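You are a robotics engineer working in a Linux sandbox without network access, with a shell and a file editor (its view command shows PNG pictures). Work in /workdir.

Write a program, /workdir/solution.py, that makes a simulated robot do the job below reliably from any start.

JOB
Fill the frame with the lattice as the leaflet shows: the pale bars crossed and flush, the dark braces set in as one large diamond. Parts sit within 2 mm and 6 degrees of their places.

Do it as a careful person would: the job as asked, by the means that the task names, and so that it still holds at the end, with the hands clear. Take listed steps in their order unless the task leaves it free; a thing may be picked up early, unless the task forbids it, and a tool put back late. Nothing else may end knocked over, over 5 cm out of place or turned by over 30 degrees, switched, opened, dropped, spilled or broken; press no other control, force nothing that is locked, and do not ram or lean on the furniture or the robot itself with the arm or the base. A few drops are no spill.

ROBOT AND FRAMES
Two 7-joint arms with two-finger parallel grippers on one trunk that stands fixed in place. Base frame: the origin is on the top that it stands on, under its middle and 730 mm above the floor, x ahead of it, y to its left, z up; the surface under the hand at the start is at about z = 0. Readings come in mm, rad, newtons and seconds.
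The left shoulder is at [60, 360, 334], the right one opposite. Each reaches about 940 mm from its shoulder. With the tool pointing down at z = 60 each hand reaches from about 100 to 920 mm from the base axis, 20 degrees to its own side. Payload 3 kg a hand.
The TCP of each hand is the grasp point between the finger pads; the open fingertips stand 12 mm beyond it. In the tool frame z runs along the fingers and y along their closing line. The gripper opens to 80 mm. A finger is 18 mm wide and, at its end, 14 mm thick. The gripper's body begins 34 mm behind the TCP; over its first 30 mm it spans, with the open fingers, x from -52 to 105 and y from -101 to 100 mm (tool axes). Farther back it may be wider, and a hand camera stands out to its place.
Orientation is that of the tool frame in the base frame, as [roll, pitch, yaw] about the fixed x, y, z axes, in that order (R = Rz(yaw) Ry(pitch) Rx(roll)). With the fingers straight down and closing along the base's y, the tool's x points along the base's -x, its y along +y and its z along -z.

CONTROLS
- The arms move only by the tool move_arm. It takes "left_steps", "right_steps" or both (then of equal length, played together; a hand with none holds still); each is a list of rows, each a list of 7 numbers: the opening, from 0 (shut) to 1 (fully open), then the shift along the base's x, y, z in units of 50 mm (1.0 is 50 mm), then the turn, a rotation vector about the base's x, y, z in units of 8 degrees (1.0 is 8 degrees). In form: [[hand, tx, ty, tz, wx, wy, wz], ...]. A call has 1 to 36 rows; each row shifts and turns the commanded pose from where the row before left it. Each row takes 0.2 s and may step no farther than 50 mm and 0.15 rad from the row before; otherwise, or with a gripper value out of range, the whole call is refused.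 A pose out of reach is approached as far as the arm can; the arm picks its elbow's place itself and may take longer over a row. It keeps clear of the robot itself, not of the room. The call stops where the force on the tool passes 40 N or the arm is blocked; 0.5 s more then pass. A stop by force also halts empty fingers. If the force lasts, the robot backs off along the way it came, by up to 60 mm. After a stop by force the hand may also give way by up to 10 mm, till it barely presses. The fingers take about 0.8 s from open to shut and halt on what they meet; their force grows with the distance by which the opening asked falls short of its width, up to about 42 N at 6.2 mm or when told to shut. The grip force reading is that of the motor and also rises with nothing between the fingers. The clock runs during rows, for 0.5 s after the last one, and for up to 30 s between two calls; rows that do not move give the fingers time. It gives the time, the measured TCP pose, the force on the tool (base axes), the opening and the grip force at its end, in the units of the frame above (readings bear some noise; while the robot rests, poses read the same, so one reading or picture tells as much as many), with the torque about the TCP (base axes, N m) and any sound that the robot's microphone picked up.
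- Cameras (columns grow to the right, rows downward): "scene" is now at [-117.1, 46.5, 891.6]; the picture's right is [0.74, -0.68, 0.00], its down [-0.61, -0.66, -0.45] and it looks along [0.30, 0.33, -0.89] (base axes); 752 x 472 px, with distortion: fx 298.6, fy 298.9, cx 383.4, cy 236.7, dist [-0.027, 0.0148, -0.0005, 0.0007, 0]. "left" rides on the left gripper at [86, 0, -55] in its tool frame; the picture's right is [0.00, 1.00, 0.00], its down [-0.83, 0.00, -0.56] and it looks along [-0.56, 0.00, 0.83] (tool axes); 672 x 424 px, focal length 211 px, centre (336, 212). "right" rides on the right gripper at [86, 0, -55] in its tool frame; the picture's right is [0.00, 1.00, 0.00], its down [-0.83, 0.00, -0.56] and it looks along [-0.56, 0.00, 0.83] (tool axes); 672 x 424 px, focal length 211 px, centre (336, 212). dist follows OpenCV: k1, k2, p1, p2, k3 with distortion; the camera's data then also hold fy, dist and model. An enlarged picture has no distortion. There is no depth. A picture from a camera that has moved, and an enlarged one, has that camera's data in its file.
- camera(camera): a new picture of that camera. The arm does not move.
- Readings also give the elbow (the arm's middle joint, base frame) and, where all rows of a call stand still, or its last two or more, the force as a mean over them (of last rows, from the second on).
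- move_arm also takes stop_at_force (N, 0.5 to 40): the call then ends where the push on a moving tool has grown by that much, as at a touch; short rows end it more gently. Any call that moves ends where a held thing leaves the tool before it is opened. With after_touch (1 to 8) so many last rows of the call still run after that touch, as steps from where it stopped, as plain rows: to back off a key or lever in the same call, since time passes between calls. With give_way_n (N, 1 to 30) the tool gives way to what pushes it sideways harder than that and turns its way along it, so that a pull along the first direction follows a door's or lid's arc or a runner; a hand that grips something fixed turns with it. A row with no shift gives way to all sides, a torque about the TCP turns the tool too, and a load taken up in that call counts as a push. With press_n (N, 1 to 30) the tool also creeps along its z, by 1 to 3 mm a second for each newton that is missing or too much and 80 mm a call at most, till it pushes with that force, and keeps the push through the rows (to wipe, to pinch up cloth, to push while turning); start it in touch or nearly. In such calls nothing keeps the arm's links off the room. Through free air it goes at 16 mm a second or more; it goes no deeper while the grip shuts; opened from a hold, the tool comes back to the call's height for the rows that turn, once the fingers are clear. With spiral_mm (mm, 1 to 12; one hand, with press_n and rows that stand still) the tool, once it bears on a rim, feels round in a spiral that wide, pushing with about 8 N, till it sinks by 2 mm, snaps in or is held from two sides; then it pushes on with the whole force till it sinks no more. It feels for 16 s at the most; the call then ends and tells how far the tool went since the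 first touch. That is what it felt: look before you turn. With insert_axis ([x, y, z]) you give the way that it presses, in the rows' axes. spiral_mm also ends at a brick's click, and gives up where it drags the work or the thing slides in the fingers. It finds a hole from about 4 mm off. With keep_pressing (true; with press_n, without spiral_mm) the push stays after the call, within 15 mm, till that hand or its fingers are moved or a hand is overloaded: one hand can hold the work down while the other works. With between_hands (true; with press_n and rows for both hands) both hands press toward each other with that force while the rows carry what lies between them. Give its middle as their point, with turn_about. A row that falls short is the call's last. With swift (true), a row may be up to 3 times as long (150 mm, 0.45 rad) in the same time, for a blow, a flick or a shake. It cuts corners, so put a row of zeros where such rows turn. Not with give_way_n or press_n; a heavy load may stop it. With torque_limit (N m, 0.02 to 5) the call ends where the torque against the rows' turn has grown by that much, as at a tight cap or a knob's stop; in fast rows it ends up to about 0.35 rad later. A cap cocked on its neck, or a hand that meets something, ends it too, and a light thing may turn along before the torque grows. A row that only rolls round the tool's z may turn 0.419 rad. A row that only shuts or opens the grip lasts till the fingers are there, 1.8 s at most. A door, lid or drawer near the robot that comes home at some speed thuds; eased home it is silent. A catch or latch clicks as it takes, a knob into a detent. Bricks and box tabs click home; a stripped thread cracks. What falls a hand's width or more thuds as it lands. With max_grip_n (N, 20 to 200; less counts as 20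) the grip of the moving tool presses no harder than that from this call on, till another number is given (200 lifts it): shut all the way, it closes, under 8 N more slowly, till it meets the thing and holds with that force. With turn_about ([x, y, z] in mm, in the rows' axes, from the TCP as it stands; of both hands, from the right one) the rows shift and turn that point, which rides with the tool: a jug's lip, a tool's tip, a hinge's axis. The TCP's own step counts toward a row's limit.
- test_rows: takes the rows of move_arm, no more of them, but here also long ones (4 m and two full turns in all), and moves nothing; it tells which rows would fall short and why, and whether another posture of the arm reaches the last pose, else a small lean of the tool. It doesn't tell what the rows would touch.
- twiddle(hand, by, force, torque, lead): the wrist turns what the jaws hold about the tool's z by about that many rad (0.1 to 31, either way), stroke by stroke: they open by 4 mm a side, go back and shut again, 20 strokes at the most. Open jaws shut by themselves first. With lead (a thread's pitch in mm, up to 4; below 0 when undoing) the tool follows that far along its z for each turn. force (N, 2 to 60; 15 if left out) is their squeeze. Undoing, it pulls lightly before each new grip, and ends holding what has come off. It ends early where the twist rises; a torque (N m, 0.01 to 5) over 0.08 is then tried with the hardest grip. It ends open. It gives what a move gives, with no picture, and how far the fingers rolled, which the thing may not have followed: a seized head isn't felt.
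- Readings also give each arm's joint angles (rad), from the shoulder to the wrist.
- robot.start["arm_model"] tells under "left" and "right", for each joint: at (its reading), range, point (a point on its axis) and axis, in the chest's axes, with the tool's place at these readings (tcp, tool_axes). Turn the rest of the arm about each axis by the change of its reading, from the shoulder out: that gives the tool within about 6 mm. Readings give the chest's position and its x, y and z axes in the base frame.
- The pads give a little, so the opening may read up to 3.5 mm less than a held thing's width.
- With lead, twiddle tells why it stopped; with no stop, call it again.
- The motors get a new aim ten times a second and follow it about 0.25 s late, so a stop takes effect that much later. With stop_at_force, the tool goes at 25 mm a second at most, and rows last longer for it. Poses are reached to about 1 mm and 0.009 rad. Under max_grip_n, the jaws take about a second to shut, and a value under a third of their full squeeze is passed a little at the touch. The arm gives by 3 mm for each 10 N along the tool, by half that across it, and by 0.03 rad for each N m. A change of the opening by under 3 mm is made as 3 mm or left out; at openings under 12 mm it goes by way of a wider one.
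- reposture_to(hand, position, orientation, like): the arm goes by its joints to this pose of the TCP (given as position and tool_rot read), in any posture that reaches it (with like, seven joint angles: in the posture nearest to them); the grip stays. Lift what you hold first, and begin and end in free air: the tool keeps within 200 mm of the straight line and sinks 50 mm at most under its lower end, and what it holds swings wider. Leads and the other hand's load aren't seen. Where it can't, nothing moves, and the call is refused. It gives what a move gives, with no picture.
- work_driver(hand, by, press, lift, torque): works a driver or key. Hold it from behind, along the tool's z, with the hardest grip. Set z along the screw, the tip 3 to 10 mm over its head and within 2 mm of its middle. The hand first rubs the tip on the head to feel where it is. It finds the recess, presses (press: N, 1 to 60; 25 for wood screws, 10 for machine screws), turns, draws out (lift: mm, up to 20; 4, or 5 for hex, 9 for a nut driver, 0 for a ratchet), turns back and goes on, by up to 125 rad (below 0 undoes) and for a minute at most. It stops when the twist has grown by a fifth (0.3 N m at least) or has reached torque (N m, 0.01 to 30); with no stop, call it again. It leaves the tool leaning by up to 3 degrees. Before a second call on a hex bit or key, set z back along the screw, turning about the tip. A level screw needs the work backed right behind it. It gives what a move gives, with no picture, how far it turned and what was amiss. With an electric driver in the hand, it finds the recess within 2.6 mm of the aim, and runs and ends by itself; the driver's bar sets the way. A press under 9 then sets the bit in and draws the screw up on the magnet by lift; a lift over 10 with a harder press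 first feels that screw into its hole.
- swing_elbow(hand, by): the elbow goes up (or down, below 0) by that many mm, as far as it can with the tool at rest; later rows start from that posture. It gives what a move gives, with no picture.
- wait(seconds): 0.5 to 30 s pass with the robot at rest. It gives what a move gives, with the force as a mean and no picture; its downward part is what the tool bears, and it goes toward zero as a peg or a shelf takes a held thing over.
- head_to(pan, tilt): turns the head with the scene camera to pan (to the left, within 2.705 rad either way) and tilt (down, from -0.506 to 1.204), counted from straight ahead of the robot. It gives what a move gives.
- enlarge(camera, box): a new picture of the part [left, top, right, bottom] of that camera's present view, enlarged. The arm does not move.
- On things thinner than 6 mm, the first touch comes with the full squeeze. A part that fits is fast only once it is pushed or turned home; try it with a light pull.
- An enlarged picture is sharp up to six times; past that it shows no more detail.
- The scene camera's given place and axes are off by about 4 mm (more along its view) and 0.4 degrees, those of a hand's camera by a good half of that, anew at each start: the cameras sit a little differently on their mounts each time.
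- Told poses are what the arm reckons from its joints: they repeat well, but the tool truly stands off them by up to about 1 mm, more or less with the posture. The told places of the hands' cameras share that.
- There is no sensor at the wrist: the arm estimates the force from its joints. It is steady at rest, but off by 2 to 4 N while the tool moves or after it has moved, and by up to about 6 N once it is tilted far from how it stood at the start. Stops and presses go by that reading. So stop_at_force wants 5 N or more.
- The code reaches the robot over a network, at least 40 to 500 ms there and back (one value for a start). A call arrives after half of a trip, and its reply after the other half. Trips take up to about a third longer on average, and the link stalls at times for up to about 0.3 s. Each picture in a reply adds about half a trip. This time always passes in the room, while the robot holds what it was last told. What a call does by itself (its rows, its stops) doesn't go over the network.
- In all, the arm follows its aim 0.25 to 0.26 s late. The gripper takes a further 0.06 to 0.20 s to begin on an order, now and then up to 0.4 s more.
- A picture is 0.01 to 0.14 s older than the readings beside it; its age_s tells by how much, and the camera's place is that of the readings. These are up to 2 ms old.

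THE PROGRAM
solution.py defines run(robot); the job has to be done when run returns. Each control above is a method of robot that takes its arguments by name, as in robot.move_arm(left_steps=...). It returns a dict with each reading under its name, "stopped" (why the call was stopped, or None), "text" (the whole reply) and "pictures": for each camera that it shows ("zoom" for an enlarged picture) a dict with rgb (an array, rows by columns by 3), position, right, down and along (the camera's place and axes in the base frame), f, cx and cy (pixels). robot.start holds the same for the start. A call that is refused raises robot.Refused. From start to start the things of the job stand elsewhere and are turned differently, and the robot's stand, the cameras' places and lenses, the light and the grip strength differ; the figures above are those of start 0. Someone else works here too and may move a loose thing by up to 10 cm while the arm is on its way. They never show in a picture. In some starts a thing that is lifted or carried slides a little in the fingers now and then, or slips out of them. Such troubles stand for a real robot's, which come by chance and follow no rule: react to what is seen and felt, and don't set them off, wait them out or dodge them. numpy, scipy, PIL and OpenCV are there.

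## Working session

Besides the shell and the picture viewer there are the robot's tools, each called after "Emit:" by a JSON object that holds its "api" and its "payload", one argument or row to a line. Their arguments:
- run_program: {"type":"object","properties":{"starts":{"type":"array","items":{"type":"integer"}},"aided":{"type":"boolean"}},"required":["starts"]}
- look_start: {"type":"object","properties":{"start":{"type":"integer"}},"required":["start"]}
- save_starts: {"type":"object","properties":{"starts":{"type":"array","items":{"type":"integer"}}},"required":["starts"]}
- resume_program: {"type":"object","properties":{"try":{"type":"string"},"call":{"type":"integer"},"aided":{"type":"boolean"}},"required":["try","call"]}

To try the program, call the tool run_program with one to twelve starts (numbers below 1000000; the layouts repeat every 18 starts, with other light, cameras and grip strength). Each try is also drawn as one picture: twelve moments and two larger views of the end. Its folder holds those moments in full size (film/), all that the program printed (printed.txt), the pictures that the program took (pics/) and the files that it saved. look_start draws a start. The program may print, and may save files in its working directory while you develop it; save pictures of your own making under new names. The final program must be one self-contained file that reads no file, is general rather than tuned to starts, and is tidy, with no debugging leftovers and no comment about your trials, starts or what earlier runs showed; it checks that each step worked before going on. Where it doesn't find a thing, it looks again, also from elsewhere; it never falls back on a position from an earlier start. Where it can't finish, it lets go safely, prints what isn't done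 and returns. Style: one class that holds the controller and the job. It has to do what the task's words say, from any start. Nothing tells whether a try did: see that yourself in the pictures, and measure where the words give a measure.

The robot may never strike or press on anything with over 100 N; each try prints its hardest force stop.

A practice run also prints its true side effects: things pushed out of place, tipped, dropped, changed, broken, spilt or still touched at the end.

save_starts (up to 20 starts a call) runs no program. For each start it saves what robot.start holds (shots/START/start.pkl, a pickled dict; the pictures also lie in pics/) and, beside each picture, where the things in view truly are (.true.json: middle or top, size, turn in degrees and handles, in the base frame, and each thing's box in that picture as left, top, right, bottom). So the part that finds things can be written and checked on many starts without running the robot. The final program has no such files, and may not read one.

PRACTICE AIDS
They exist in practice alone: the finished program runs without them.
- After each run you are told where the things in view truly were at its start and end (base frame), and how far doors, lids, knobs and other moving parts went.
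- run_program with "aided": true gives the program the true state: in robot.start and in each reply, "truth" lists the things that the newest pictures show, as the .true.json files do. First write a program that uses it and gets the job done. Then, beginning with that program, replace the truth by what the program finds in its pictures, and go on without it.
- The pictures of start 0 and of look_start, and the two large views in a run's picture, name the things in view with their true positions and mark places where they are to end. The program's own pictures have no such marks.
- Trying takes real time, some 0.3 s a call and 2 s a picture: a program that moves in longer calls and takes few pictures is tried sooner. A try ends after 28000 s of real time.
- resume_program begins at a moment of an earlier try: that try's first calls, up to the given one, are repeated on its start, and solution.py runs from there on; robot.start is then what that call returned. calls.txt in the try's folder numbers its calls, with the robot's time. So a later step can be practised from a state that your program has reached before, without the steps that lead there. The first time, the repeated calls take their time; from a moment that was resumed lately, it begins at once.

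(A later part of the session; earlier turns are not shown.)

View /workdir/runs/002_start1/pics/000_scene.png

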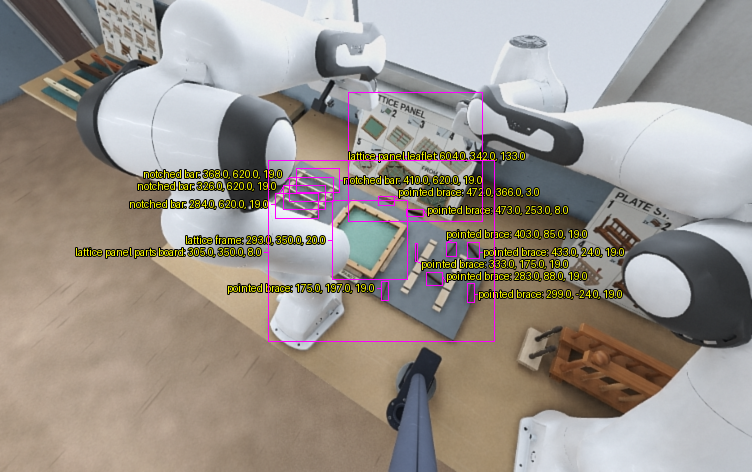

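View /workdir/runs/002_start1/pics/000_left.png

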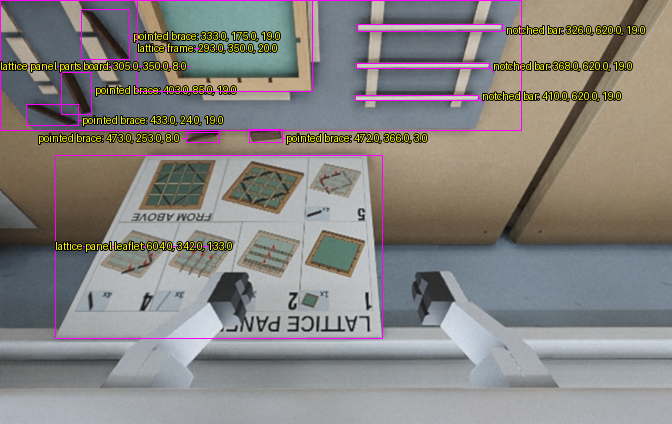

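```bash
cd /workdir; python3 -c "
import json,pickle
for s in range(18):
    T={}
    for c in ['scene','left','right']:
        for t in json.load(open(f'shots/{s}/pics/000_{c}.true.json'))['things']:
            T[(t['name'],tuple(t['centre']))]=t
    st=pickle.load(open(f'shots/{s}/start.pkl','rb'))
    print('== start',s,st['left_position'],st['right_position'],st['head pan, tilt'],st['pictures']['scene']['position'])
    for k in sorted(T):
        t=T[k]; print('   ',t['name'],t['centre'],t['size'],t['yaw'],t['tilt'],t['foot_top_z'],{a:b for a,b in t.items() if a not in ('name','centre','size','yaw','tilt','foot_top_z','box')} or '')
"
```

```text
== start 0 [368.2, 561.7, 267.4] [484.4, 23.3, 266.4] [0.826, 1.107] [-117.1   46.5  891.6]
    lattice frame [343.0, 400.0, 20.0] [212.0, 212.0, 19.0] -90.0 0 [11.0, 30.0] 
    lattice panel parts board [355.0, 400.0, 8.0] [780.0, 310.0, 16.0] -90.0 0 [0.0, 16.0] 
    notched bar [202.0, 612.0, 19.0] [191.0, 5.0, 16.0] 46.0 0 [11.0, 27.0] 
    notched bar [292.0, 670.0, 19.0] [191.0, 5.0, 16.0] -90.0 0 [11.0, 27.0] 
    notched bar [334.0, 670.0, 19.0] [191.0, 5.0, 16.0] -90.0 0 [11.0, 27.0] 
    notched bar [376.0, 670.0, 19.0] [191.0, 5.0, 16.0] -90.0 180 [11.0, 27.0] 
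    notched bar [418.0, 670.0, 19.0] [191.0, 5.0, 16.0] -90.0 180 [11.0, 27.0] 
    notched bar [460.0, 670.0, 19.0] [191.0, 5.0, 16.0] -90.0 180 [11.0, 27.0] 
    pointed brace [219.0, 247.0, 19.0] [57.0, 5.0, 16.0] 0.0 0 [11.0, 27.0] 
    pointed brace [224.0, 170.0, 19.0] [57.0, 5.0, 16.0] 175.0 0 [11.0, 27.0] 
    pointed brace [336.0, 23.0, 19.0] [57.0, 5.0, 16.0] 171.0 0 [11.0, 27.0] 
    pointed brace [402.0, 239.0, 19.0] [57.0, 5.0, 16.0] 13.0 0 [11.0, 27.0] 
    pointed brace [482.0, 167.0, 19.0] [57.0, 5.0, 16.0] -180.0 0 [11.0, 27.0] 
    pointed brace [492.0, 340.0, 19.0] [57.0, 5.0, 16.0] 9.0 0 [11.0, 27.0] 
    pointed brace [501.0, 425.0, 19.0] [57.0, 5.0, 16.0] 13.0 0 [11.0, 27.0] 
    pointed brace [527.0, 139.0, 8.0] [57.0, 5.0, 16.0] -57.0 104 [-1.0, 17.0] 
== start 1 [457.6, 492.2, 344.8] [548.6, 111.4, 298.6] [0.532, 1.049] [-102.1   34.1  895.4]
    lattice frame [293.0, 350.0, 20.0] [212.0, 212.0, 19.0] -90.0 0 [11.0, 30.0] 
    lattice panel leaflet [604.0, 342.0, 133.0] [420.0, 193.0, 265.0] -90.0 0 [0.0, 265.0] 
    lattice panel parts board [305.0, 350.0, 8.0] [780.0, 310.0, 16.0] -90.0 0 [0.0, 16.0] 
    notched bar [284.0, 620.0, 19.0] [191.0, 5.0, 16.0] -90.0 0 [11.0, 27.0] 
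    notched bar [326.0, 620.0, 19.0] [191.0, 5.0, 16.0] -90.0 180 [11.0, 27.0] 
    notched bar [368.0, 620.0, 19.0] [191.0, 5.0, 16.0] -90.0 180 [11.0, 27.0] 
    notched bar [410.0, 620.0, 19.0] [191.0, 5.0, 16.0] -90.0 180 [11.0, 27.0] 
    pointed brace [175.0, 197.0, 19.0] [57.0, 5.0, 16.0] 13.0 0 [11.0, 27.0] 
    pointed brace [283.0, 88.0, 19.0] [57.0, 5.0, 16.0] 81.0 0 [11.0, 27.0] 
    pointed brace [299.0, -24.0, 19.0] [57.0, 5.0, 16.0] 10.0 0 [11.0, 27.0] 
    pointed brace [333.0, 175.0, 19.0] [57.0, 5.0, 16.0] 23.0 0 [11.0, 27.0] 
    pointed brace [403.0, 85.0, 19.0] [57.0, 5.0, 16.0] 172.0 0 [11.0, 27.0] 
    pointed brace [433.0, 24.0, 19.0] [57.0, 5.0, 16.0] -121.0 0 [11.0, 27.0] 
    pointed brace [472.0, 366.0, 3.0] [57.0, 5.0, 16.0] -84.0 90 [0.0, 5.0] 
    pointed brace [473.0, 253.0, 8.0] [57.0, 5.0, 16.0] -79.0 0 [0.0, 16.0] 
== start 2 [563.7, 199.9, 304.0] [558.4, -332.0, 293.2] [0.052, 1.103] [-96.7   3.3 891.8]
    lattice panel leaflet [633.0, -19.0, 133.0] [420.0, 193.0, 265.0] -92.0 0 [0.0, 265.0] 
    notched bar [178.0, 344.0, 3.0] [191.0, 5.0, 16.0] -83.0 90 [0.0, 5.0] 
    notched bar [250.0, 179.0, 19.0] [191.0, 5.0, 16.0] -174.0 0 [11.0, 27.0] 
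    notched bar [301.0, 127.0, 19.0] [191.0, 5.0, 16.0] -179.0 0 [11.0, 27.0] 
    notched bar [376.0, 270.0, 19.0] [191.0, 5.0, 16.0] -90.0 180 [11.0, 27.0] 
    notched bar [418.0, 270.0, 19.0] [191.0, 5.0, 16.0] -90.0 180 [11.0, 27.0] 
    notched bar [460.0, 270.0, 19.0] [191.0, 5.0, 16.0] -90.0 180 [11.0, 27.0] 
    pointed brace [227.0, -216.0, 19.0] [57.0, 5.0, 16.0] 119.0 0 [11.0, 27.0] 
    pointed brace [228.0, -368.0, 19.0] [57.0, 5.0, 16.0] -167.0 0 [11.0, 27.0] 
    pointed brace [346.0, -151.0, 19.0] [57.0, 5.0, 16.0] 178.0 0 [11.0, 27.0] 
    pointed brace [394.0, -373.0, 19.0] [57.0, 5.0, 16.0] -23.0 0 [11.0, 27.0] 
    pointed brace [405.0, -252.0, 19.0] [57.0, 5.0, 16.0] 161.0 0 [11.0, 27.0] 
    pointed brace [429.0, -145.0, 19.0] [57.0, 5.0, 16.0] -151.0 0 [11.0, 27.0] 
    pointed brace [487.0, -385.0, 19.0] [57.0, 5.0, 16.0] 14.0 0 [11.0, 27.0] 
    pointed brace [491.0, -116.0, 19.0] [57.0, 5.0, 16.0] -64.0 0 [11.0, 27.0] 
    split spindle [316.0, -585.0, 82.0] [13.0, 13.0, 148.0] 10.0 0 [8.0, 156.0] 
== start 3 [645.0, 206.9, 356.2] [512.0, -268.2, 326.0] [-0.009, 1.129] [-9.840e+01 -6.000e-01  8.902e+02]
    lattice frame [343.0, 0.0, 20.0] [212.0, 212.0, 19.0] -90.0 0 [11.0, 30.0] 
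    lattice panel leaflet [640.0, 0.0, 133.0] [420.0, 193.0, 265.0] -90.0 0 [0.0, 265.0] 
    notched bar [211.0, 147.0, 19.0] [191.0, 5.0, 16.0] -3.0 0 [11.0, 27.0] 
    notched bar [218.0, 301.0, 19.0] [191.0, 5.0, 16.0] 92.0 0 [11.0, 27.0] 
    notched bar [292.0, 270.0, 19.0] [191.0, 5.0, 16.0] -90.0 0 [11.0, 27.0] 
    notched bar [376.0, 270.0, 19.0] [191.0, 5.0, 16.0] -90.0 180 [11.0, 27.0] 
    notched bar [418.0, 270.0, 19.0] [191.0, 5.0, 16.0] -90.0 180 [11.0, 27.0] 
    notched bar [460.0, 270.0, 19.0] [191.0, 5.0, 16.0] -90.0 180 [11.0, 27.0] 
    pointed brace [186.0, -321.0, 9.0] [57.0, 5.0, 16.0] 50.0 103 [-1.0, 18.0] 
    pointed brace [230.0, -269.0, 19.0] [57.0, 5.0, 16.0] 179.0 0 [11.0, 27.0] 
    pointed brace [262.0, -359.0, 19.0] [57.0, 5.0, 16.0] -127.0 0 [11.0, 27.0] 
    pointed brace [325.0, -355.0, 19.0] [57.0, 5.0, 16.0] 105.0 0 [11.0, 27.0] 
    pointed brace [402.0, -147.0, 19.0] [57.0, 5.0, 16.0] 177.0 0 [11.0, 27.0] 
    pointed brace [468.0, -234.0, 19.0] [57.0, 5.0, 16.0] 110.0 0 [11.0, 27.0] 
    pointed brace [499.0, 40.0, 19.0] [57.0, 5.0, 16.0] -109.0 0 [11.0, 27.0] 
    pointed brace [503.0, -100.0, 19.0] [57.0, 5.0, 16.0] -47.0 0 [11.0, 27.0] 
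== start 4 [560.3, 114.8, 280.8] [451.8, -396.7, 352.3] [-0.157, 1.129] [-99.1  -9.7 890.2]
    lattice frame [343.0, -100.0, 20.0] [212.0, 212.0, 19.0] -90.0 0 [11.0, 30.0] 
    lattice panel leaflet [644.0, -103.0, 133.0] [420.0, 193.0, 265.0] -92.0 0 [0.0, 265.0] 
    notched bar [188.0, 99.0, 17.0] [191.0, 5.0, 16.0] 138.0 7 [0.0, 34.0] 
    notched bar [292.0, 170.0, 19.0] [191.0, 5.0, 16.0] -90.0 0 [11.0, 27.0] 
    notched bar [334.0, 170.0, 19.0] [191.0, 5.0, 16.0] -90.0 0 [11.0, 27.0] 
    notched bar [376.0, 170.0, 19.0] [191.0, 5.0, 16.0] -90.0 180 [11.0, 27.0] 
    notched bar [418.0, 170.0, 19.0] [191.0, 5.0, 16.0] -90.0 180 [11.0, 27.0] 
    notched bar [460.0, 170.0, 19.0] [191.0, 5.0, 16.0] -90.0 180 [11.0, 27.0] 
    pointed brace [191.0, -49.0, 8.0] [57.0, 5.0, 16.0] -86.0 0 [0.0, 16.0] 
    pointed brace [201.0, -361.0, 19.0] [57.0, 5.0, 16.0] 137.0 0 [11.0, 27.0] 
    pointed brace [299.0, -348.0, 19.0] [57.0, 5.0, 16.0] 117.0 0 [11.0, 27.0] 
    pointed brace [334.0, -265.0, 19.0] [57.0, 5.0, 16.0] 112.0 0 [11.0, 27.0] 
    pointed brace [425.0, -248.0, 19.0] [57.0, 5.0, 16.0] -88.0 0 [11.0, 27.0] 
    pointed brace [464.0, -481.0, 19.0] [57.0, 5.0, 16.0] 24.0 0 [11.0, 27.0] 
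    pointed brace [493.0, -301.0, 19.0] [57.0, 5.0, 16.0] -67.0 0 [11.0, 27.0] 
    pointed brace [499.0, -433.0, 19.0] [57.0, 5.0, 16.0] -166.0 0 [11.0, 27.0] 
== start 5 [604.8, 19.0, 250.2] [544.8, -396.8, 257.1] [-0.054, 1.063] [-93.9  -3.6 894.4]
    lattice frame [343.0, -100.0, 20.0] [212.0, 212.0, 19.0] -90.0 0 [11.0, 30.0] 
    lattice panel leaflet [641.0, -22.0, 133.0] [420.0, 193.0, 265.0] -90.0 0 [0.0, 265.0] 
    lattice panel parts board [355.0, -100.0, 8.0] [780.0, 310.0, 16.0] -90.0 0 [0.0, 16.0] 
    notched bar [228.0, 246.0, 19.0] [191.0, 5.0, 16.0] -75.0 0 [11.0, 27.0] 
    notched bar [292.0, 170.0, 19.0] [191.0, 5.0, 16.0] -90.0 0 [11.0, 27.0] 
    notched bar [334.0, 170.0, 19.0] [191.0, 5.0, 16.0] -90.0 0 [11.0, 27.0] 
    notched bar [376.0, 170.0, 19.0] [191.0, 5.0, 16.0] -90.0 180 [11.0, 27.0] 
    notched bar [418.0, 170.0, 19.0] [191.0, 5.0, 16.0] -90.0 180 [11.0, 27.0] 
    notched bar [460.0, 170.0, 19.0] [191.0, 5.0, 16.0] -90.0 180 [11.0, 27.0] 
    pointed brace [219.0, -327.0, 19.0] [57.0, 5.0, 16.0] 127.0 0 [11.0, 27.0] 
    pointed brace [285.0, -472.0, 19.0] [57.0, 5.0, 16.0] -104.0 0 [11.0, 27.0] 
    pointed brace [349.0, -368.0, 19.0] [57.0, 5.0, 16.0] 144.0 0 [11.0, 27.0] 
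    pointed brace [349.0, -246.0, 19.0] [57.0, 5.0, 16.0] -23.0 0 [11.0, 27.0] 
    pointed brace [505.0, -30.0, 19.0] [57.0, 5.0, 16.0] 82.0 0 [11.0, 27.0] 
    pointed brace [518.0, -193.0, 8.0] [57.0, 5.0, 16.0] -83.0 0 [0.0, 16.0] 
    pointed brace [530.0, -476.0, 3.0] [57.0, 5.0, 16.0] -111.0 90 [0.0, 5.0] 
== start 6 [556.3, 62.2, 351.1] [433.7, -359.8, 283.0] [-0.162, 1.108] [-97.7 -10.2 891.5]
    lattice frame [343.0, -100.0, 20.0] [212.0, 212.0, 19.0] -90.0 0 [11.0, 30.0] 
    lattice panel leaflet [644.0, -171.0, 133.0] [420.0, 193.0, 265.0] -91.0 0 [0.0, 265.0] 
    notched bar [212.0, 192.0, 19.0] [191.0, 5.0, 16.0] 114.0 0 [10.0, 27.0] 
    notched bar [292.0, 170.0, 19.0] [191.0, 5.0, 16.0] -90.0 0 [11.0, 27.0] 
    notched bar [376.0, 170.0, 19.0] [191.0, 5.0, 16.0] -90.0 180 [11.0, 27.0] 
    notched bar [418.0, 170.0, 19.0] [191.0, 5.0, 16.0] -90.0 180 [11.0, 27.0] 
    notched bar [460.0, 170.0, 19.0] [191.0, 5.0, 16.0] -90.0 180 [11.0, 27.0] 
    notched bar [506.0, 212.0, 19.0] [191.0, 5.0, 16.0] -100.0 0 [11.0, 27.0] 
    pointed brace [190.0, -220.0, 8.0] [57.0, 5.0, 16.0] 103.0 0 [0.0, 16.0] 
    pointed brace [203.0, -313.0, 19.0] [57.0, 5.0, 16.0] 59.0 0 [11.0, 27.0] 
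    pointed brace [261.0, -285.0, 19.0] [57.0, 5.0, 16.0] -176.0 0 [11.0, 27.0] 
    pointed brace [275.0, -233.0, 19.0] [57.0, 5.0, 16.0] 169.0 0 [11.0, 27.0] 
    pointed brace [363.0, -501.0, 16.0] [57.0, 5.0, 16.0] 81.0 17 [0.0, 32.0] 
    pointed brace [403.0, -254.0, 19.0] [57.0, 5.0, 16.0] -172.0 0 [11.0, 27.0] 
    pointed brace [470.0, -314.0, 19.0] [57.0, 5.0, 16.0] 59.0 0 [11.0, 27.0] 
    pointed brace [497.0, -190.0, 19.0] [57.0, 5.0, 16.0] -26.0 0 [11.0, 27.0] 
== start 7 [456.7, 492.5, 341.3] [656.5, -50.1, 292.7] [0.368, 1.094] [-100.2   23.1  892.4]
    lattice panel leaflet [636.0, 186.0, 133.0] [420.0, 193.0, 265.0] -87.0 0 [0.0, 265.0] 
    notched bar [292.0, 470.0, 19.0] [191.0, 5.0, 16.0] -90.0 0 [11.0, 27.0] 
    notched bar [376.0, 470.0, 19.0] [191.0, 5.0, 16.0] -90.0 180 [11.0, 27.0] 
    notched bar [418.0, 470.0, 19.0] [191.0, 5.0, 16.0] -90.0 180 [11.0, 27.0] 
    notched bar [460.0, 470.0, 19.0] [191.0, 5.0, 16.0] -90.0 180 [11.0, 27.0] 
    pointed brace [192.0, 89.0, 16.0] [57.0, 5.0, 16.0] -1.0 19 [0.0, 33.0] 
    pointed brace [197.0, -11.0, 8.0] [57.0, 5.0, 16.0] 91.0 0 [0.0, 16.0] 
    pointed brace [237.0, -209.0, 9.0] [57.0, 5.0, 16.0] -121.0 97 [-1.0, 18.0] 
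    pointed brace [238.0, -122.0, 19.0] [57.0, 5.0, 16.0] -79.0 0 [11.0, 27.0] 
    pointed brace [323.0, -201.0, 16.0] [57.0, 5.0, 16.0] -92.0 17 [0.0, 32.0] 
    pointed brace [326.0, 61.0, 19.0] [57.0, 5.0, 16.0] -21.0 0 [11.0, 27.0] 
    pointed brace [465.0, 50.0, 19.0] [57.0, 5.0, 16.0] -73.0 0 [11.0, 27.0] 
    pointed brace [498.0, 96.0, 19.0] [57.0, 5.0, 16.0] -90.0 0 [11.0, 27.0] 
== start 8 [598.3, 212.8, 349.9] [487.6, -198.4, 313.0] [-0.068, 1.105] [-96.8  -4.3 891.7]
    lattice frame [343.0, 0.0, 20.0] [212.0, 212.0, 19.0] -90.0 0 [11.0, 30.0] 
    lattice panel leaflet [651.0, 10.0, 133.0] [420.0, 193.0, 265.0] -90.0 0 [0.0, 265.0] 
    notched bar [196.0, 231.0, 18.0] [191.0, 5.0, 16.0] -127.0 10 [0.0, 36.0] 
    notched bar [292.0, 270.0, 19.0] [191.0, 5.0, 16.0] -90.0 0 [11.0, 27.0] 
    notched bar [334.0, 270.0, 19.0] [191.0, 5.0, 16.0] -90.0 0 [11.0, 27.0] 
    notched bar [376.0, 270.0, 19.0] [191.0, 5.0, 16.0] -90.0 180 [11.0, 27.0] 
    notched bar [418.0, 270.0, 19.0] [191.0, 5.0, 16.0] -90.0 180 [11.0, 27.0] 
    notched bar [460.0, 270.0, 19.0] [191.0, 5.0, 16.0] -90.0 180 [11.0, 27.0] 
    pointed brace [209.0, -261.0, 19.0] [57.0, 5.0, 16.0] 104.0 0 [11.0, 27.0] 
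    pointed brace [250.0, -150.0, 19.0] [57.0, 5.0, 16.0] 162.0 0 [11.0, 27.0] 
    pointed brace [281.0, -276.0, 19.0] [57.0, 5.0, 16.0] 176.0 0 [11.0, 27.0] 
    pointed brace [321.0, -387.0, 19.0] [57.0, 5.0, 16.0] -73.0 0 [11.0, 27.0] 
    pointed brace [358.0, -371.0, 19.0] [57.0, 5.0, 16.0] 101.0 0 [11.0, 27.0] 
    pointed brace [376.0, -166.0, 19.0] [57.0, 5.0, 16.0] 167.0 0 [11.0, 27.0] 
    pointed brace [486.0, -181.0, 19.0] [57.0, 5.0, 16.0] -40.0 0 [11.0, 27.0] 
    pointed brace [524.0, -89.0, 3.0] [57.0, 5.0, 16.0] 98.0 90 [0.0, 5.0] 
== start 9 [440.1, 508.2, 347.2] [554.2, 99.2, 328.9] [0.599, 0.934] [-98.6  41.9 903.5]
    lattice frame [343.0, 250.0, 20.0] [212.0, 212.0, 19.0] -90.0 0 [11.0, 30.0] 
    lattice panel leaflet [628.0, 320.0, 133.0] [420.0, 193.0, 265.0] -91.0 0 [0.0, 265.0] 
    lattice panel parts board [355.0, 250.0, 8.0] [780.0, 310.0, 16.0] -90.0 0 [0.0, 16.0] 
    notched bar [250.0, 520.0, 19.0] [191.0, 5.0, 16.0] -90.0 0 [11.0, 27.0] 
    notched bar [334.0, 520.0, 19.0] [191.0, 5.0, 16.0] -90.0 0 [11.0, 27.0] 
    notched bar [376.0, 520.0, 19.0] [191.0, 5.0, 16.0] -90.0 180 [11.0, 27.0] 
    notched bar [418.0, 520.0, 19.0] [191.0, 5.0, 16.0] -90.0 180 [11.0, 27.0] 
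    notched bar [460.0, 520.0, 19.0] [191.0, 5.0, 16.0] -90.0 180 [11.0, 27.0] 
    pointed brace [237.0, 64.0, 19.0] [57.0, 5.0, 16.0] -70.0 0 [11.0, 27.0] 
    pointed brace [337.0, -39.0, 19.0] [57.0, 5.0, 16.0] -14.0 0 [11.0, 27.0] 
    pointed brace [339.0, -88.0, 19.0] [57.0, 5.0, 16.0] -9.0 0 [11.0, 27.0] 
    pointed brace [381.0, 45.0, 19.0] [57.0, 5.0, 16.0] -90.0 0 [11.0, 27.0] 
    pointed brace [390.0, -138.0, 19.0] [57.0, 5.0, 16.0] 77.0 0 [11.0, 27.0] 
    pointed brace [479.0, -125.0, 19.0] [57.0, 5.0, 16.0] 168.0 0 [11.0, 27.0] 
    pointed brace [490.0, 229.0, 19.0] [57.0, 5.0, 16.0] 96.0 0 [11.0, 27.0] 
    pointed brace [518.0, 29.0, 8.0] [57.0, 5.0, 16.0] 79.0 0 [0.0, 16.0] 
== start 10 [533.9, 348.0, 261.0] [544.3, -176.7, 299.5] [0.005, 1.122] [-9.790e+01  3.000e-01  8.907e+02]
    lattice frame [343.0, 100.0, 20.0] [212.0, 212.0, 19.0] -90.0 0 [11.0, 30.0] 
    lattice panel leaflet [630.0, 96.0, 133.0] [420.0, 193.0, 265.0] -89.0 0 [0.0, 265.0] 
    notched bar [214.0, 357.0, 19.0] [191.0, 5.0, 16.0] 81.0 0 [11.0, 27.0] 
    notched bar [292.0, 370.0, 19.0] [191.0, 5.0, 16.0] -90.0 0 [11.0, 27.0] 
    notched bar [334.0, 370.0, 19.0] [191.0, 5.0, 16.0] -90.0 0 [11.0, 27.0] 
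    notched bar [376.0, 370.0, 19.0] [191.0, 5.0, 16.0] -90.0 180 [11.0, 27.0] 
    notched bar [418.0, 370.0, 19.0] [191.0, 5.0, 16.0] -90.0 180 [11.0, 27.0] 
    notched bar [460.0, 370.0, 19.0] [191.0, 5.0, 16.0] -90.0 180 [11.0, 27.0] 
    pointed brace [179.0, -36.0, 3.0] [57.0, 5.0, 16.0] -82.0 90 [0.0, 5.0] 
    pointed brace [203.0, -263.0, 19.0] [57.0, 5.0, 16.0] 89.0 0 [11.0, 27.0] 
    pointed brace [278.0, -309.0, 3.0] [57.0, 5.0, 16.0] -21.0 90 [0.0, 5.0] 
    pointed brace [323.0, -105.0, 19.0] [57.0, 5.0, 16.0] -90.0 0 [11.0, 27.0] 
    pointed brace [346.0, -161.0, 19.0] [57.0, 5.0, 16.0] -93.0 0 [11.0, 27.0] 
    pointed brace [436.0, -35.0, 19.0] [57.0, 5.0, 16.0] -158.0 0 [11.0, 27.0] 
    pointed brace [476.0, 60.0, 19.0] [57.0, 5.0, 16.0] 114.0 0 [11.0, 27.0] 
    pointed brace [488.0, -131.0, 19.0] [57.0, 5.0, 16.0] 93.0 0 [11.0, 27.0] 
== start 11 [552.8, 182.6, 339.3] [526.4, -249.5, 284.9] [-0.073, 1.117] [-97.7  -4.7 891. ]
    lattice frame [343.0, 0.0, 20.0] [212.0, 212.0, 19.0] -90.0 0 [11.0, 30.0] 
    lattice panel leaflet [640.0, 0.0, 133.0] [420.0, 193.0, 265.0] -90.0 0 [0.0, 265.0] 
    notched bar [186.0, 294.0, 10.0] [191.0, 5.0, 16.0] 73.0 102 [0.0, 20.0] 
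    notched bar [292.0, 270.0, 19.0] [191.0, 5.0, 16.0] -90.0 0 [11.0, 27.0] 
    notched bar [334.0, 270.0, 19.0] [191.0, 5.0, 16.0] -90.0 0 [11.0, 27.0] 
    notched bar [376.0, 270.0, 19.0] [191.0, 5.0, 16.0] -90.0 180 [11.0, 27.0] 
    notched bar [418.0, 270.0, 19.0] [191.0, 5.0, 16.0] -90.0 180 [11.0, 27.0] 
    notched bar [460.0, 270.0, 19.0] [191.0, 5.0, 16.0] -90.0 180 [11.0, 27.0] 
    pointed brace [247.0, -388.0, 19.0] [57.0, 5.0, 16.0] 41.0 0 [11.0, 27.0] 
    pointed brace [268.0, -168.0, 19.0] [57.0, 5.0, 16.0] -121.0 0 [11.0, 27.0] 
    pointed brace [302.0, -247.0, 19.0] [57.0, 5.0, 16.0] -155.0 0 [11.0, 27.0] 
    pointed brace [323.0, -403.0, 15.0] [57.0, 5.0, 16.0] 95.0 16 [0.0, 31.0] 
    pointed brace [369.0, -152.0, 19.0] [57.0, 5.0, 16.0] -169.0 0 [11.0, 27.0] 
    pointed brace [407.0, -386.0, 19.0] [57.0, 5.0, 16.0] 5.0 0 [11.0, 27.0] 
    pointed brace [503.0, -68.0, 19.0] [57.0, 5.0, 16.0] 70.0 0 [11.0, 27.0] 
    pointed brace [525.0, -200.0, 3.0] [57.0, 5.0, 16.0] 96.0 90 [0.0, 5.0] 
== start 12 [590.5, -15.3, 304.2] [388.2, -492.5, 284.5] [-0.07, 1.129] [-98.5  -4.3 890.2]
    lattice panel leaflet [651.0, -81.0, 133.0] [420.0, 193.0, 265.0] -89.0 0 [0.0, 265.0] 
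    notched bar [191.0, 107.0, 17.0] [191.0, 5.0, 16.0] 134.0 8 [0.0, 35.0] 
    notched bar [292.0, 170.0, 19.0] [191.0, 5.0, 16.0] -90.0 0 [11.0, 27.0] 
    notched bar [376.0, 170.0, 19.0] [191.0, 5.0, 16.0] -90.0 180 [11.0, 27.0] 
    notched bar [418.0, 170.0, 19.0] [191.0, 5.0, 16.0] -90.0 180 [11.0, 27.0] 
    notched bar [460.0, 170.0, 19.0] [191.0, 5.0, 16.0] -90.0 180 [11.0, 27.0] 
    notched bar [502.0, 227.0, 19.0] [191.0, 5.0, 16.0] 78.0 0 [11.0, 27.0] 
    pointed brace [246.0, -374.0, 19.0] [57.0, 5.0, 16.0] -147.0 0 [11.0, 27.0] 
    pointed brace [266.0, -437.0, 19.0] [57.0, 5.0, 16.0] -163.0 0 [11.0, 27.0] 
    pointed brace [292.0, -496.0, 17.0] [57.0, 5.0, 16.0] 89.0 19 [0.0, 34.0] 
    pointed brace [331.0, -249.0, 19.0] [57.0, 5.0, 16.0] 0.0 0 [11.0, 27.0] 
    pointed brace [442.0, -488.0, 19.0] [57.0, 5.0, 16.0] 140.0 0 [11.0, 27.0] 
    pointed brace [478.0, -301.0, 19.0] [57.0, 5.0, 16.0] -30.0 0 [11.0, 27.0] 
    pointed brace [491.0, -422.0, 19.0] [57.0, 5.0, 16.0] 123.0 0 [11.0, 27.0] 
    pointed brace [499.0, -170.0, 19.0] [57.0, 5.0, 16.0] 146.0 0 [11.0, 27.0] 
    split spindle [316.0, -685.0, 82.0] [13.0, 13.0, 148.0] 10.0 0 [8.0, 156.0] 
== start 13 [380.3, 521.4, 280.4] [557.5, 53.3, 349.5] [0.75, 1.108] [-113.9   43.   891.5]
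    lattice frame [293.0, 350.0, 20.0] [212.0, 212.0, 19.0] -90.0 0 [11.0, 30.0] 
    lattice panel leaflet [593.0, 377.0, 133.0] [420.0, 193.0, 265.0] -89.0 0 [0.0, 265.0] 
    lattice panel parts board [305.0, 350.0, 8.0] [780.0, 310.0, 16.0] -90.0 0 [0.0, 16.0] 
    notched bar [242.0, 620.0, 19.0] [191.0, 5.0, 16.0] -90.0 0 [11.0, 27.0] 
    notched bar [284.0, 620.0, 19.0] [191.0, 5.0, 16.0] -90.0 0 [11.0, 27.0] 
    notched bar [326.0, 620.0, 19.0] [191.0, 5.0, 16.0] -90.0 180 [11.0, 27.0] 
    notched bar [368.0, 620.0, 19.0] [191.0, 5.0, 16.0] -90.0 180 [11.0, 27.0] 
    notched bar [410.0, 620.0, 19.0] [191.0, 5.0, 16.0] -90.0 180 [11.0, 27.0] 
    pointed brace [151.0, 12.0, 19.0] [57.0, 5.0, 16.0] -146.0 0 [11.0, 27.0] 
    pointed brace [166.0, 79.0, 19.0] [57.0, 5.0, 16.0] 148.0 0 [11.0, 27.0] 
    pointed brace [185.0, 116.0, 19.0] [57.0, 5.0, 16.0] 176.0 0 [11.0, 27.0] 
    pointed brace [288.0, 80.0, 19.0] [57.0, 5.0, 16.0] 143.0 0 [11.0, 27.0] 
    pointed brace [308.0, 212.0, 19.0] [57.0, 5.0, 16.0] 164.0 0 [11.0, 27.0] 
    pointed brace [429.0, 67.0, 19.0] [57.0, 5.0, 16.0] -45.0 0 [11.0, 27.0] 
    pointed brace [445.0, 176.0, 19.0] [57.0, 5.0, 16.0] 23.0 0 [11.0, 27.0] 
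    pointed brace [482.0, 368.0, 3.0] [57.0, 5.0, 16.0] -106.0 90 [0.0, 5.0] 
== start 14 [499.9, 148.5, 355.8] [566.2, -215.6, 257.9] [-0.058, 1.103] [-96.7  -3.6 891.8]
    lattice frame [343.0, 0.0, 20.0] [212.0, 212.0, 19.0] -90.0 0 [11.0, 30.0] 
    lattice panel leaflet [640.0, 0.0, 133.0] [420.0, 193.0, 265.0] -90.0 0 [0.0, 265.0] 
    notched bar [201.0, 279.0, 19.0] [191.0, 5.0, 16.0] 92.0 0 [11.0, 27.0] 
    notched bar [292.0, 270.0, 19.0] [191.0, 5.0, 16.0] -90.0 0 [11.0, 27.0] 
    notched bar [334.0, 270.0, 19.0] [191.0, 5.0, 16.0] -90.0 0 [11.0, 27.0] 
    notched bar [376.0, 270.0, 19.0] [191.0, 5.0, 16.0] -90.0 180 [11.0, 27.0] 
    notched bar [418.0, 270.0, 19.0] [191.0, 5.0, 16.0] -90.0 180 [11.0, 27.0] 
    notched bar [460.0, 270.0, 19.0] [191.0, 5.0, 16.0] -90.0 180 [11.0, 27.0] 
    pointed brace [188.0, -144.0, 9.0] [57.0, 5.0, 16.0] -138.0 101 [-1.0, 20.0] 
    pointed brace [249.0, -385.0, 19.0] [57.0, 5.0, 16.0] 139.0 0 [11.0, 27.0] 
    pointed brace [315.0, -165.0, 19.0] [57.0, 5.0, 16.0] 68.0 0 [11.0, 27.0] 
    pointed brace [327.0, -338.0, 19.0] [57.0, 5.0, 16.0] 28.0 0 [11.0, 27.0] 
    pointed brace [491.0, -74.0, 19.0] [57.0, 5.0, 16.0] -164.0 0 [11.0, 27.0] 
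    pointed brace [495.0, -194.0, 19.0] [57.0, 5.0, 16.0] 153.0 0 [11.0, 27.0] 
    pointed brace [506.0, 19.0, 19.0] [57.0, 5.0, 16.0] 133.0 0 [11.0, 27.0] 
    pointed brace [539.0, -234.0, 3.0] [57.0, 5.0, 16.0] 111.0 90 [0.0, 5.0] 
== start 15 [462.7, 474.0, 344.8] [666.2, -68.0, 285.4] [0.26, 1.138] [-101.1   15.7  889.6]
    lattice panel leaflet [639.0, 132.0, 133.0] [420.0, 193.0, 265.0] -90.0 0 [0.0, 265.0] 
    notched bar [195.0, 356.0, 8.0] [191.0, 5.0, 16.0] -91.0 0 [0.0, 16.0] 
    notched bar [250.0, 370.0, 19.0] [191.0, 5.0, 16.0] -90.0 0 [11.0, 27.0] 
    notched bar [334.0, 370.0, 19.0] [191.0, 5.0, 16.0] -90.0 0 [11.0, 27.0] 
    notched bar [376.0, 370.0, 19.0] [191.0, 5.0, 16.0] -90.0 180 [11.0, 27.0] 
    notched bar [418.0, 370.0, 19.0] [191.0, 5.0, 16.0] -90.0 180 [11.0, 27.0] 
    notched bar [460.0, 370.0, 19.0] [191.0, 5.0, 16.0] -90.0 180 [11.0, 27.0] 
    pointed brace [178.0, -233.0, 3.0] [57.0, 5.0, 16.0] 111.0 90 [0.0, 5.0] 
    pointed brace [189.0, 40.0, 8.0] [57.0, 5.0, 16.0] -97.0 0 [0.0, 16.0] 
    pointed brace [310.0, -262.0, 19.0] [57.0, 5.0, 16.0] -117.0 0 [11.0, 27.0] 
    pointed brace [326.0, -67.0, 19.0] [57.0, 5.0, 16.0] -27.0 0 [11.0, 27.0] 
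    pointed brace [477.0, -84.0, 19.0] [57.0, 5.0, 16.0] 59.0 0 [11.0, 27.0] 
    pointed brace [486.0, -256.0, 19.0] [57.0, 5.0, 16.0] -113.0 0 [11.0, 27.0] 
    pointed brace [492.0, 95.0, 19.0] [57.0, 5.0, 16.0] -118.0 0 [11.0, 27.0] 
    pointed brace [534.0, -174.0, 3.0] [57.0, 5.0, 16.0] 52.0 90 [0.0, 5.0] 
== start 16 [400.8, 539.2, 270.9] [617.8, 35.4, 274.2] [0.478, 1.093] [-103.1   29.5  892.5]
    lattice frame [343.0, 200.0, 20.0] [212.0, 212.0, 19.0] -90.0 0 [11.0, 30.0] 
    lattice panel leaflet [637.0, 178.0, 133.0] [420.0, 193.0, 265.0] -87.0 0 [0.0, 265.0] 
    lattice panel parts board [355.0, 200.0, 8.0] [780.0, 310.0, 16.0] -90.0 0 [0.0, 16.0] 
    notched bar [334.0, 470.0, 19.0] [191.0, 5.0, 16.0] -90.0 0 [11.0, 27.0] 
    notched bar [376.0, 470.0, 19.0] [191.0, 5.0, 16.0] -90.0 180 [11.0, 27.0] 
    notched bar [418.0, 470.0, 19.0] [191.0, 5.0, 16.0] -90.0 180 [11.0, 27.0] 
    notched bar [460.0, 470.0, 19.0] [191.0, 5.0, 16.0] -90.0 180 [11.0, 27.0] 
    pointed brace [189.0, 174.0, 3.0] [57.0, 5.0, 16.0] -84.0 90 [0.0, 5.0] 
    pointed brace [226.0, -68.0, 19.0] [57.0, 5.0, 16.0] 85.0 0 [11.0, 27.0] 
    pointed brace [308.0, -208.0, 3.0] [57.0, 5.0, 16.0] 17.0 90 [0.0, 5.0] 
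    pointed brace [323.0, 42.0, 19.0] [57.0, 5.0, 16.0] -47.0 0 [11.0, 27.0] 
    pointed brace [403.0, -182.0, 19.0] [57.0, 5.0, 16.0] 18.0 0 [11.0, 27.0] 
    pointed brace [403.0, 67.0, 19.0] [57.0, 5.0, 16.0] 14.0 0 [11.0, 27.0] 
    pointed brace [469.0, -167.0, 19.0] [57.0, 5.0, 16.0] -95.0 0 [11.0, 27.0] 
    pointed brace [482.0, 142.0, 19.0] [57.0, 5.0, 16.0] -87.0 0 [11.0, 27.0] 
== start 17 [465.2, 484.8, 287.8] [557.9, 92.4, 279.5] [0.557, 1.073] [-104.4   34.6  893.8]
    lattice frame [343.0, 350.0, 20.0] [212.0, 212.0, 19.0] -90.0 0 [11.0, 30.0] 
    lattice panel leaflet [651.0, 335.0, 133.0] [420.0, 193.0, 265.0] -90.0 0 [0.0, 265.0] 
    lattice panel parts board [355.0, 350.0, 8.0] [780.0, 310.0, 16.0] -90.0 0 [0.0, 16.0] 
    notched bar [292.0, 620.0, 19.0] [191.0, 5.0, 16.0] -90.0 0 [11.0, 27.0] 
    notched bar [334.0, 620.0, 19.0] [191.0, 5.0, 16.0] -90.0 0 [11.0, 27.0] 
    notched bar [376.0, 620.0, 19.0] [191.0, 5.0, 16.0] -90.0 180 [11.0, 27.0] 
    notched bar [418.0, 620.0, 19.0] [191.0, 5.0, 16.0] -90.0 180 [11.0, 27.0] 
    notched bar [460.0, 620.0, 19.0] [191.0, 5.0, 16.0] -90.0 180 [11.0, 27.0] 
    pointed brace [181.0, 231.0, 8.0] [57.0, 5.0, 16.0] 145.0 98 [-1.0, 18.0] 
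    pointed brace [189.0, 30.0, 16.0] [57.0, 5.0, 16.0] 5.0 17 [0.0, 32.0] 
    pointed brace [357.0, -44.0, 17.0] [57.0, 5.0, 16.0] -87.0 21 [0.0, 35.0] 
    pointed brace [402.0, 57.0, 19.0] [57.0, 5.0, 16.0] -3.0 0 [11.0, 27.0] 
    pointed brace [435.0, 0.0, 19.0] [57.0, 5.0, 16.0] -22.0 0 [11.0, 27.0] 
    pointed brace [461.0, 165.0, 19.0] [57.0, 5.0, 16.0] -74.0 0 [11.0, 27.0] 
    pointed brace [496.0, 378.0, 19.0] [57.0, 5.0, 16.0] -28.0 0 [11.0, 27.0] 
    pointed brace [498.0, 321.0, 19.0] [57.0, 5.0, 16.0] -148.0 0 [11.0, 27.0] 
```

```bash
cd /workdir; mkdir -p dev; cat > solution.py <<'EOF'
import numpy as np, time, pickle
from PIL import Image
def run(robot):
    print(robot.start.keys())
    print(robot.start.get('truth'))
    def sv(r,n):
        for k,p in r['pictures'].items():
            print(n,k,{a:(b if a!='rgb' else b.shape) for a,b in p.items()})
    t=time.time()
    r=robot.enlarge(camera='left',box=[70,150,390,345]); sv(r,'a'); print(r['text'])
    r=robot.enlarge(camera='scene',box=[350,90,490,220]); sv(r,'b')
    r=robot.enlarge(camera='left',box=[130,155,230,215]); sv(r,'c')
    r=robot.enlarge(camera='left',box=[215,155,315,215]); sv(r,'c')
    r=robot.move_arm(left_steps=[[1,-0.9,-0.6,-0.6,0,0,0]]*4); sv(r,'d'); print(r['text']); print(r.keys())
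    r=robot.enlarge(camera='left',box=[236,60,436,260]); sv(r,'c')
    r=robot.camera(camera='left'); sv(r,'e'); print(r['text'])
    r=robot.test_rows(left_steps=[[1,-0.9,-0.6,-0.6,0,0,0]]*4); print(r)
    r=robot.wait(seconds=0.5); print(r)
EOF
```

```text
(no output)
```

Emit:
{"api": "run_program", "payload": {
  "starts": [1],
  "aided": true
}}

```text
start 1: the program crashed; ended at 2 s after 5 calls; force stops 0; side effects: none; picture: runs/003_start1/film.png
truly, at the start (base frame, mm): notched bar middle [284.0, 620.0, 19.0], turned -90.0 degrees; notched bar middle [326.0, 620.0, 19.0], turned -90.0 degrees; notched bar middle [368.0, 620.0, 19.0], turned -90.0 degrees; notched bar middle [410.0, 620.0, 19.0], turned -90.0 degrees; pointed brace middle [299.0, -24.0, 19.0], turned 10.0 degrees; pointed brace middle [333.0, 175.0, 19.0], turned 23.0 degrees; pointed brace middle [472.0, 366.0, 3.0], turned -84.0 degrees; pointed brace middle [473.0, 253.0, 8.0], turned -79.0 degrees; pointed brace middle [283.0, 88.0, 19.0], turned 81.0 degrees; pointed brace middle [403.0, 85.0, 19.0], turned 172.0 degrees; pointed brace middle [433.0, 24.0, 19.0], turned -121.0 degrees; pointed brace middle [175.0, 197.0, 19.0], turned 13.0 degrees; lattice panel leaflet middle [604.0, 342.0, 133.0], turned -90.0 degrees; lattice frame middle [293.0, 350.0, 20.0], turned -90.0 degrees; lattice panel parts board middle [305.0, 350.0, 8.0], turned -90.0 degrees
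truly, at the end (base frame, mm): notched bar middle [284.0, 620.0, 19.0], turned -90.0 degrees; notched bar middle [326.0, 620.0, 19.0], turned -90.0 degrees; notched bar middle [368.0, 620.0, 19.0], turned -90.0 degrees; notched bar middle [410.0, 620.0, 19.0], turned -90.0 degrees; pointed brace middle [299.0, -24.0, 19.0], turned 10.0 degrees; pointed brace middle [333.0, 175.0, 19.0], turned 23.0 degrees; pointed brace middle [472.0, 366.0, 3.0], turned -84.0 degrees; pointed brace middle [473.0, 253.0, 8.0], turned -79.0 degrees; pointed brace middle [283.0, 88.0, 19.0], turned 81.0 degrees; pointed brace middle [403.0, 85.0, 19.0], turned 172.0 degrees; pointed brace middle [433.0, 24.0, 19.0], turned -121.0 degrees; pointed brace middle [175.0, 197.0, 19.0], turned 13.0 degrees; lattice panel leaflet middle [604.0, 342.0, 133.0], turned -90.0 degrees; lattice frame middle [293.0, 350.0, 20.0], turned -90.0 degrees; lattice panel parts board middle [305.0, 350.0, 8.0], turned -90.0 degrees
1.0, 27.0]}, {'name': 'pointed brace', 'centre': [433.0, 24.0, 19.0], 'size': [57.0, 5.0, 16.0], 'yaw': -121.0, 'tilt': 0, 'foot_top_z': [11.0, 27.0]}, {'name': 'pointed brace', 'centre': [175.0, 197.0, 19.0], 'size': [57.0, 5.0, 16.0], 'yaw': 13.0, 'tilt': 0, 'foot_top_z': [11.0, 27.0]}, {'name': 'lattice panel leaflet', 'centre': [604.0, 342.0, 133.0], 'size': [420.0, 193.0, 265.0], 'yaw': -90.0, 'tilt': 0, 'foot_top_z': [0.0, 265.0]}, {'name': 'lattice frame', 'centre': [293.0, 350.0, 20.0], 'size': [212.0, 212.0, 19.0], 'yaw': -90.0, 'tilt': 0, 'foot_top_z': [11.0, 30.0]}, {'name': 'lattice panel parts board', 'centre': [305.0, 350.0, 8.0], 'size': [780.0, 310.0, 16.0], 'yaw': -90.0, 'tilt': 0, 'foot_top_z': [0.0, 16.0]}]
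a zoom {'position': array([372.6, 491.7, 398.8]), 'right': array([-7.0e-04,  1.0e+00, -1.2e-03]), 'down': array([0.8256, 0.0013, 0.5643]), 'along': array([ 5.643e-01, -5.000e-04, -8.256e-01]), 'f': 442.4, 'cx': 558.6, 'cy': 137.4, 'age_s': 0.032, 'rgb': (424, 672, 3)}
2.10 times; it has an f, cx and cy of its own
b zoom {'position': array([-102.1,   34.1,  895.4]), 'right': array([ 0.5075, -0.8617,  0.    ]), 'down': array([-0.7467, -0.4398, -0.499 ]), 'along': array([ 0.43  ,  0.2532, -0.8666]), 'f': 1126.9, 'cx': 243.2, 'cy': 531.7, 'age_s': 0.052, 'rgb': (472, 752, 3)}
c zoom {'position': array([372.5, 491.6, 398.8]), 'right': array([-0.0014,  1.    , -0.0013]), 'down': array([0.8256, 0.0019, 0.5643]), 'along': array([ 5.643e-01, -2.000e-04, -8.256e-01]), 'f': 1415.6, 'cx': 1384.3, 'cy': 393.4, 'age_s': 0.027, 'rgb': (424, 672, 3)}
c zoom {'position': array([372.5, 491.6, 398.8]), 'right': array([-0.0014,  1.    , -0.0013]), 'down': array([0.8256, 0.0019, 0.5643]), 'along': array([ 5.643e-01, -2.000e-04, -8.256e-01]), 'f': 1415.6, 'cx': 813.1, 'cy': 393.4, 'age_s': 0.029, 'rgb': (424, 672, 3)}
Traceback (most recent call last):
  File "solution.py", line 14, in run
    r=robot.move_arm(left_steps=[[1,-0.9,-0.6,-0.6,0,0,0]]*4); sv(r,'d'); print(r['text']); print(r.keys())
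Refused: row 1 steps farther than a row can; nothing moved
```

```bash
cd /workdir; ls -R runs/003_start1; cat runs/003_start1/calls.txt
```

```text
runs/003_start1:
calls.txt
film
film.png
pics
printed.txt
solution.py

runs/003_start1/film:
00_0s.png
01_0s.png
02_0s.png
03_0s.png
04_0s.png
05_0s.png
06_2s.png
07_2s.png
08_2s.png
09_2s.png
10_2s.png
11_2s.png

runs/003_start1/pics:
000_left.json
000_left.png
000_right.json
000_right.png
000_scene.json
000_scene.png
001_zoom.json
001_zoom.png
002_zoom.json
002_zoom.png
003_zoom.json
003_zoom.png
004_zoom.json
004_zoom.png
1 0.2 s enlarge
2 0.5 s enlarge
3 0.9 s enlarge
4 1.3 s enlarge
```

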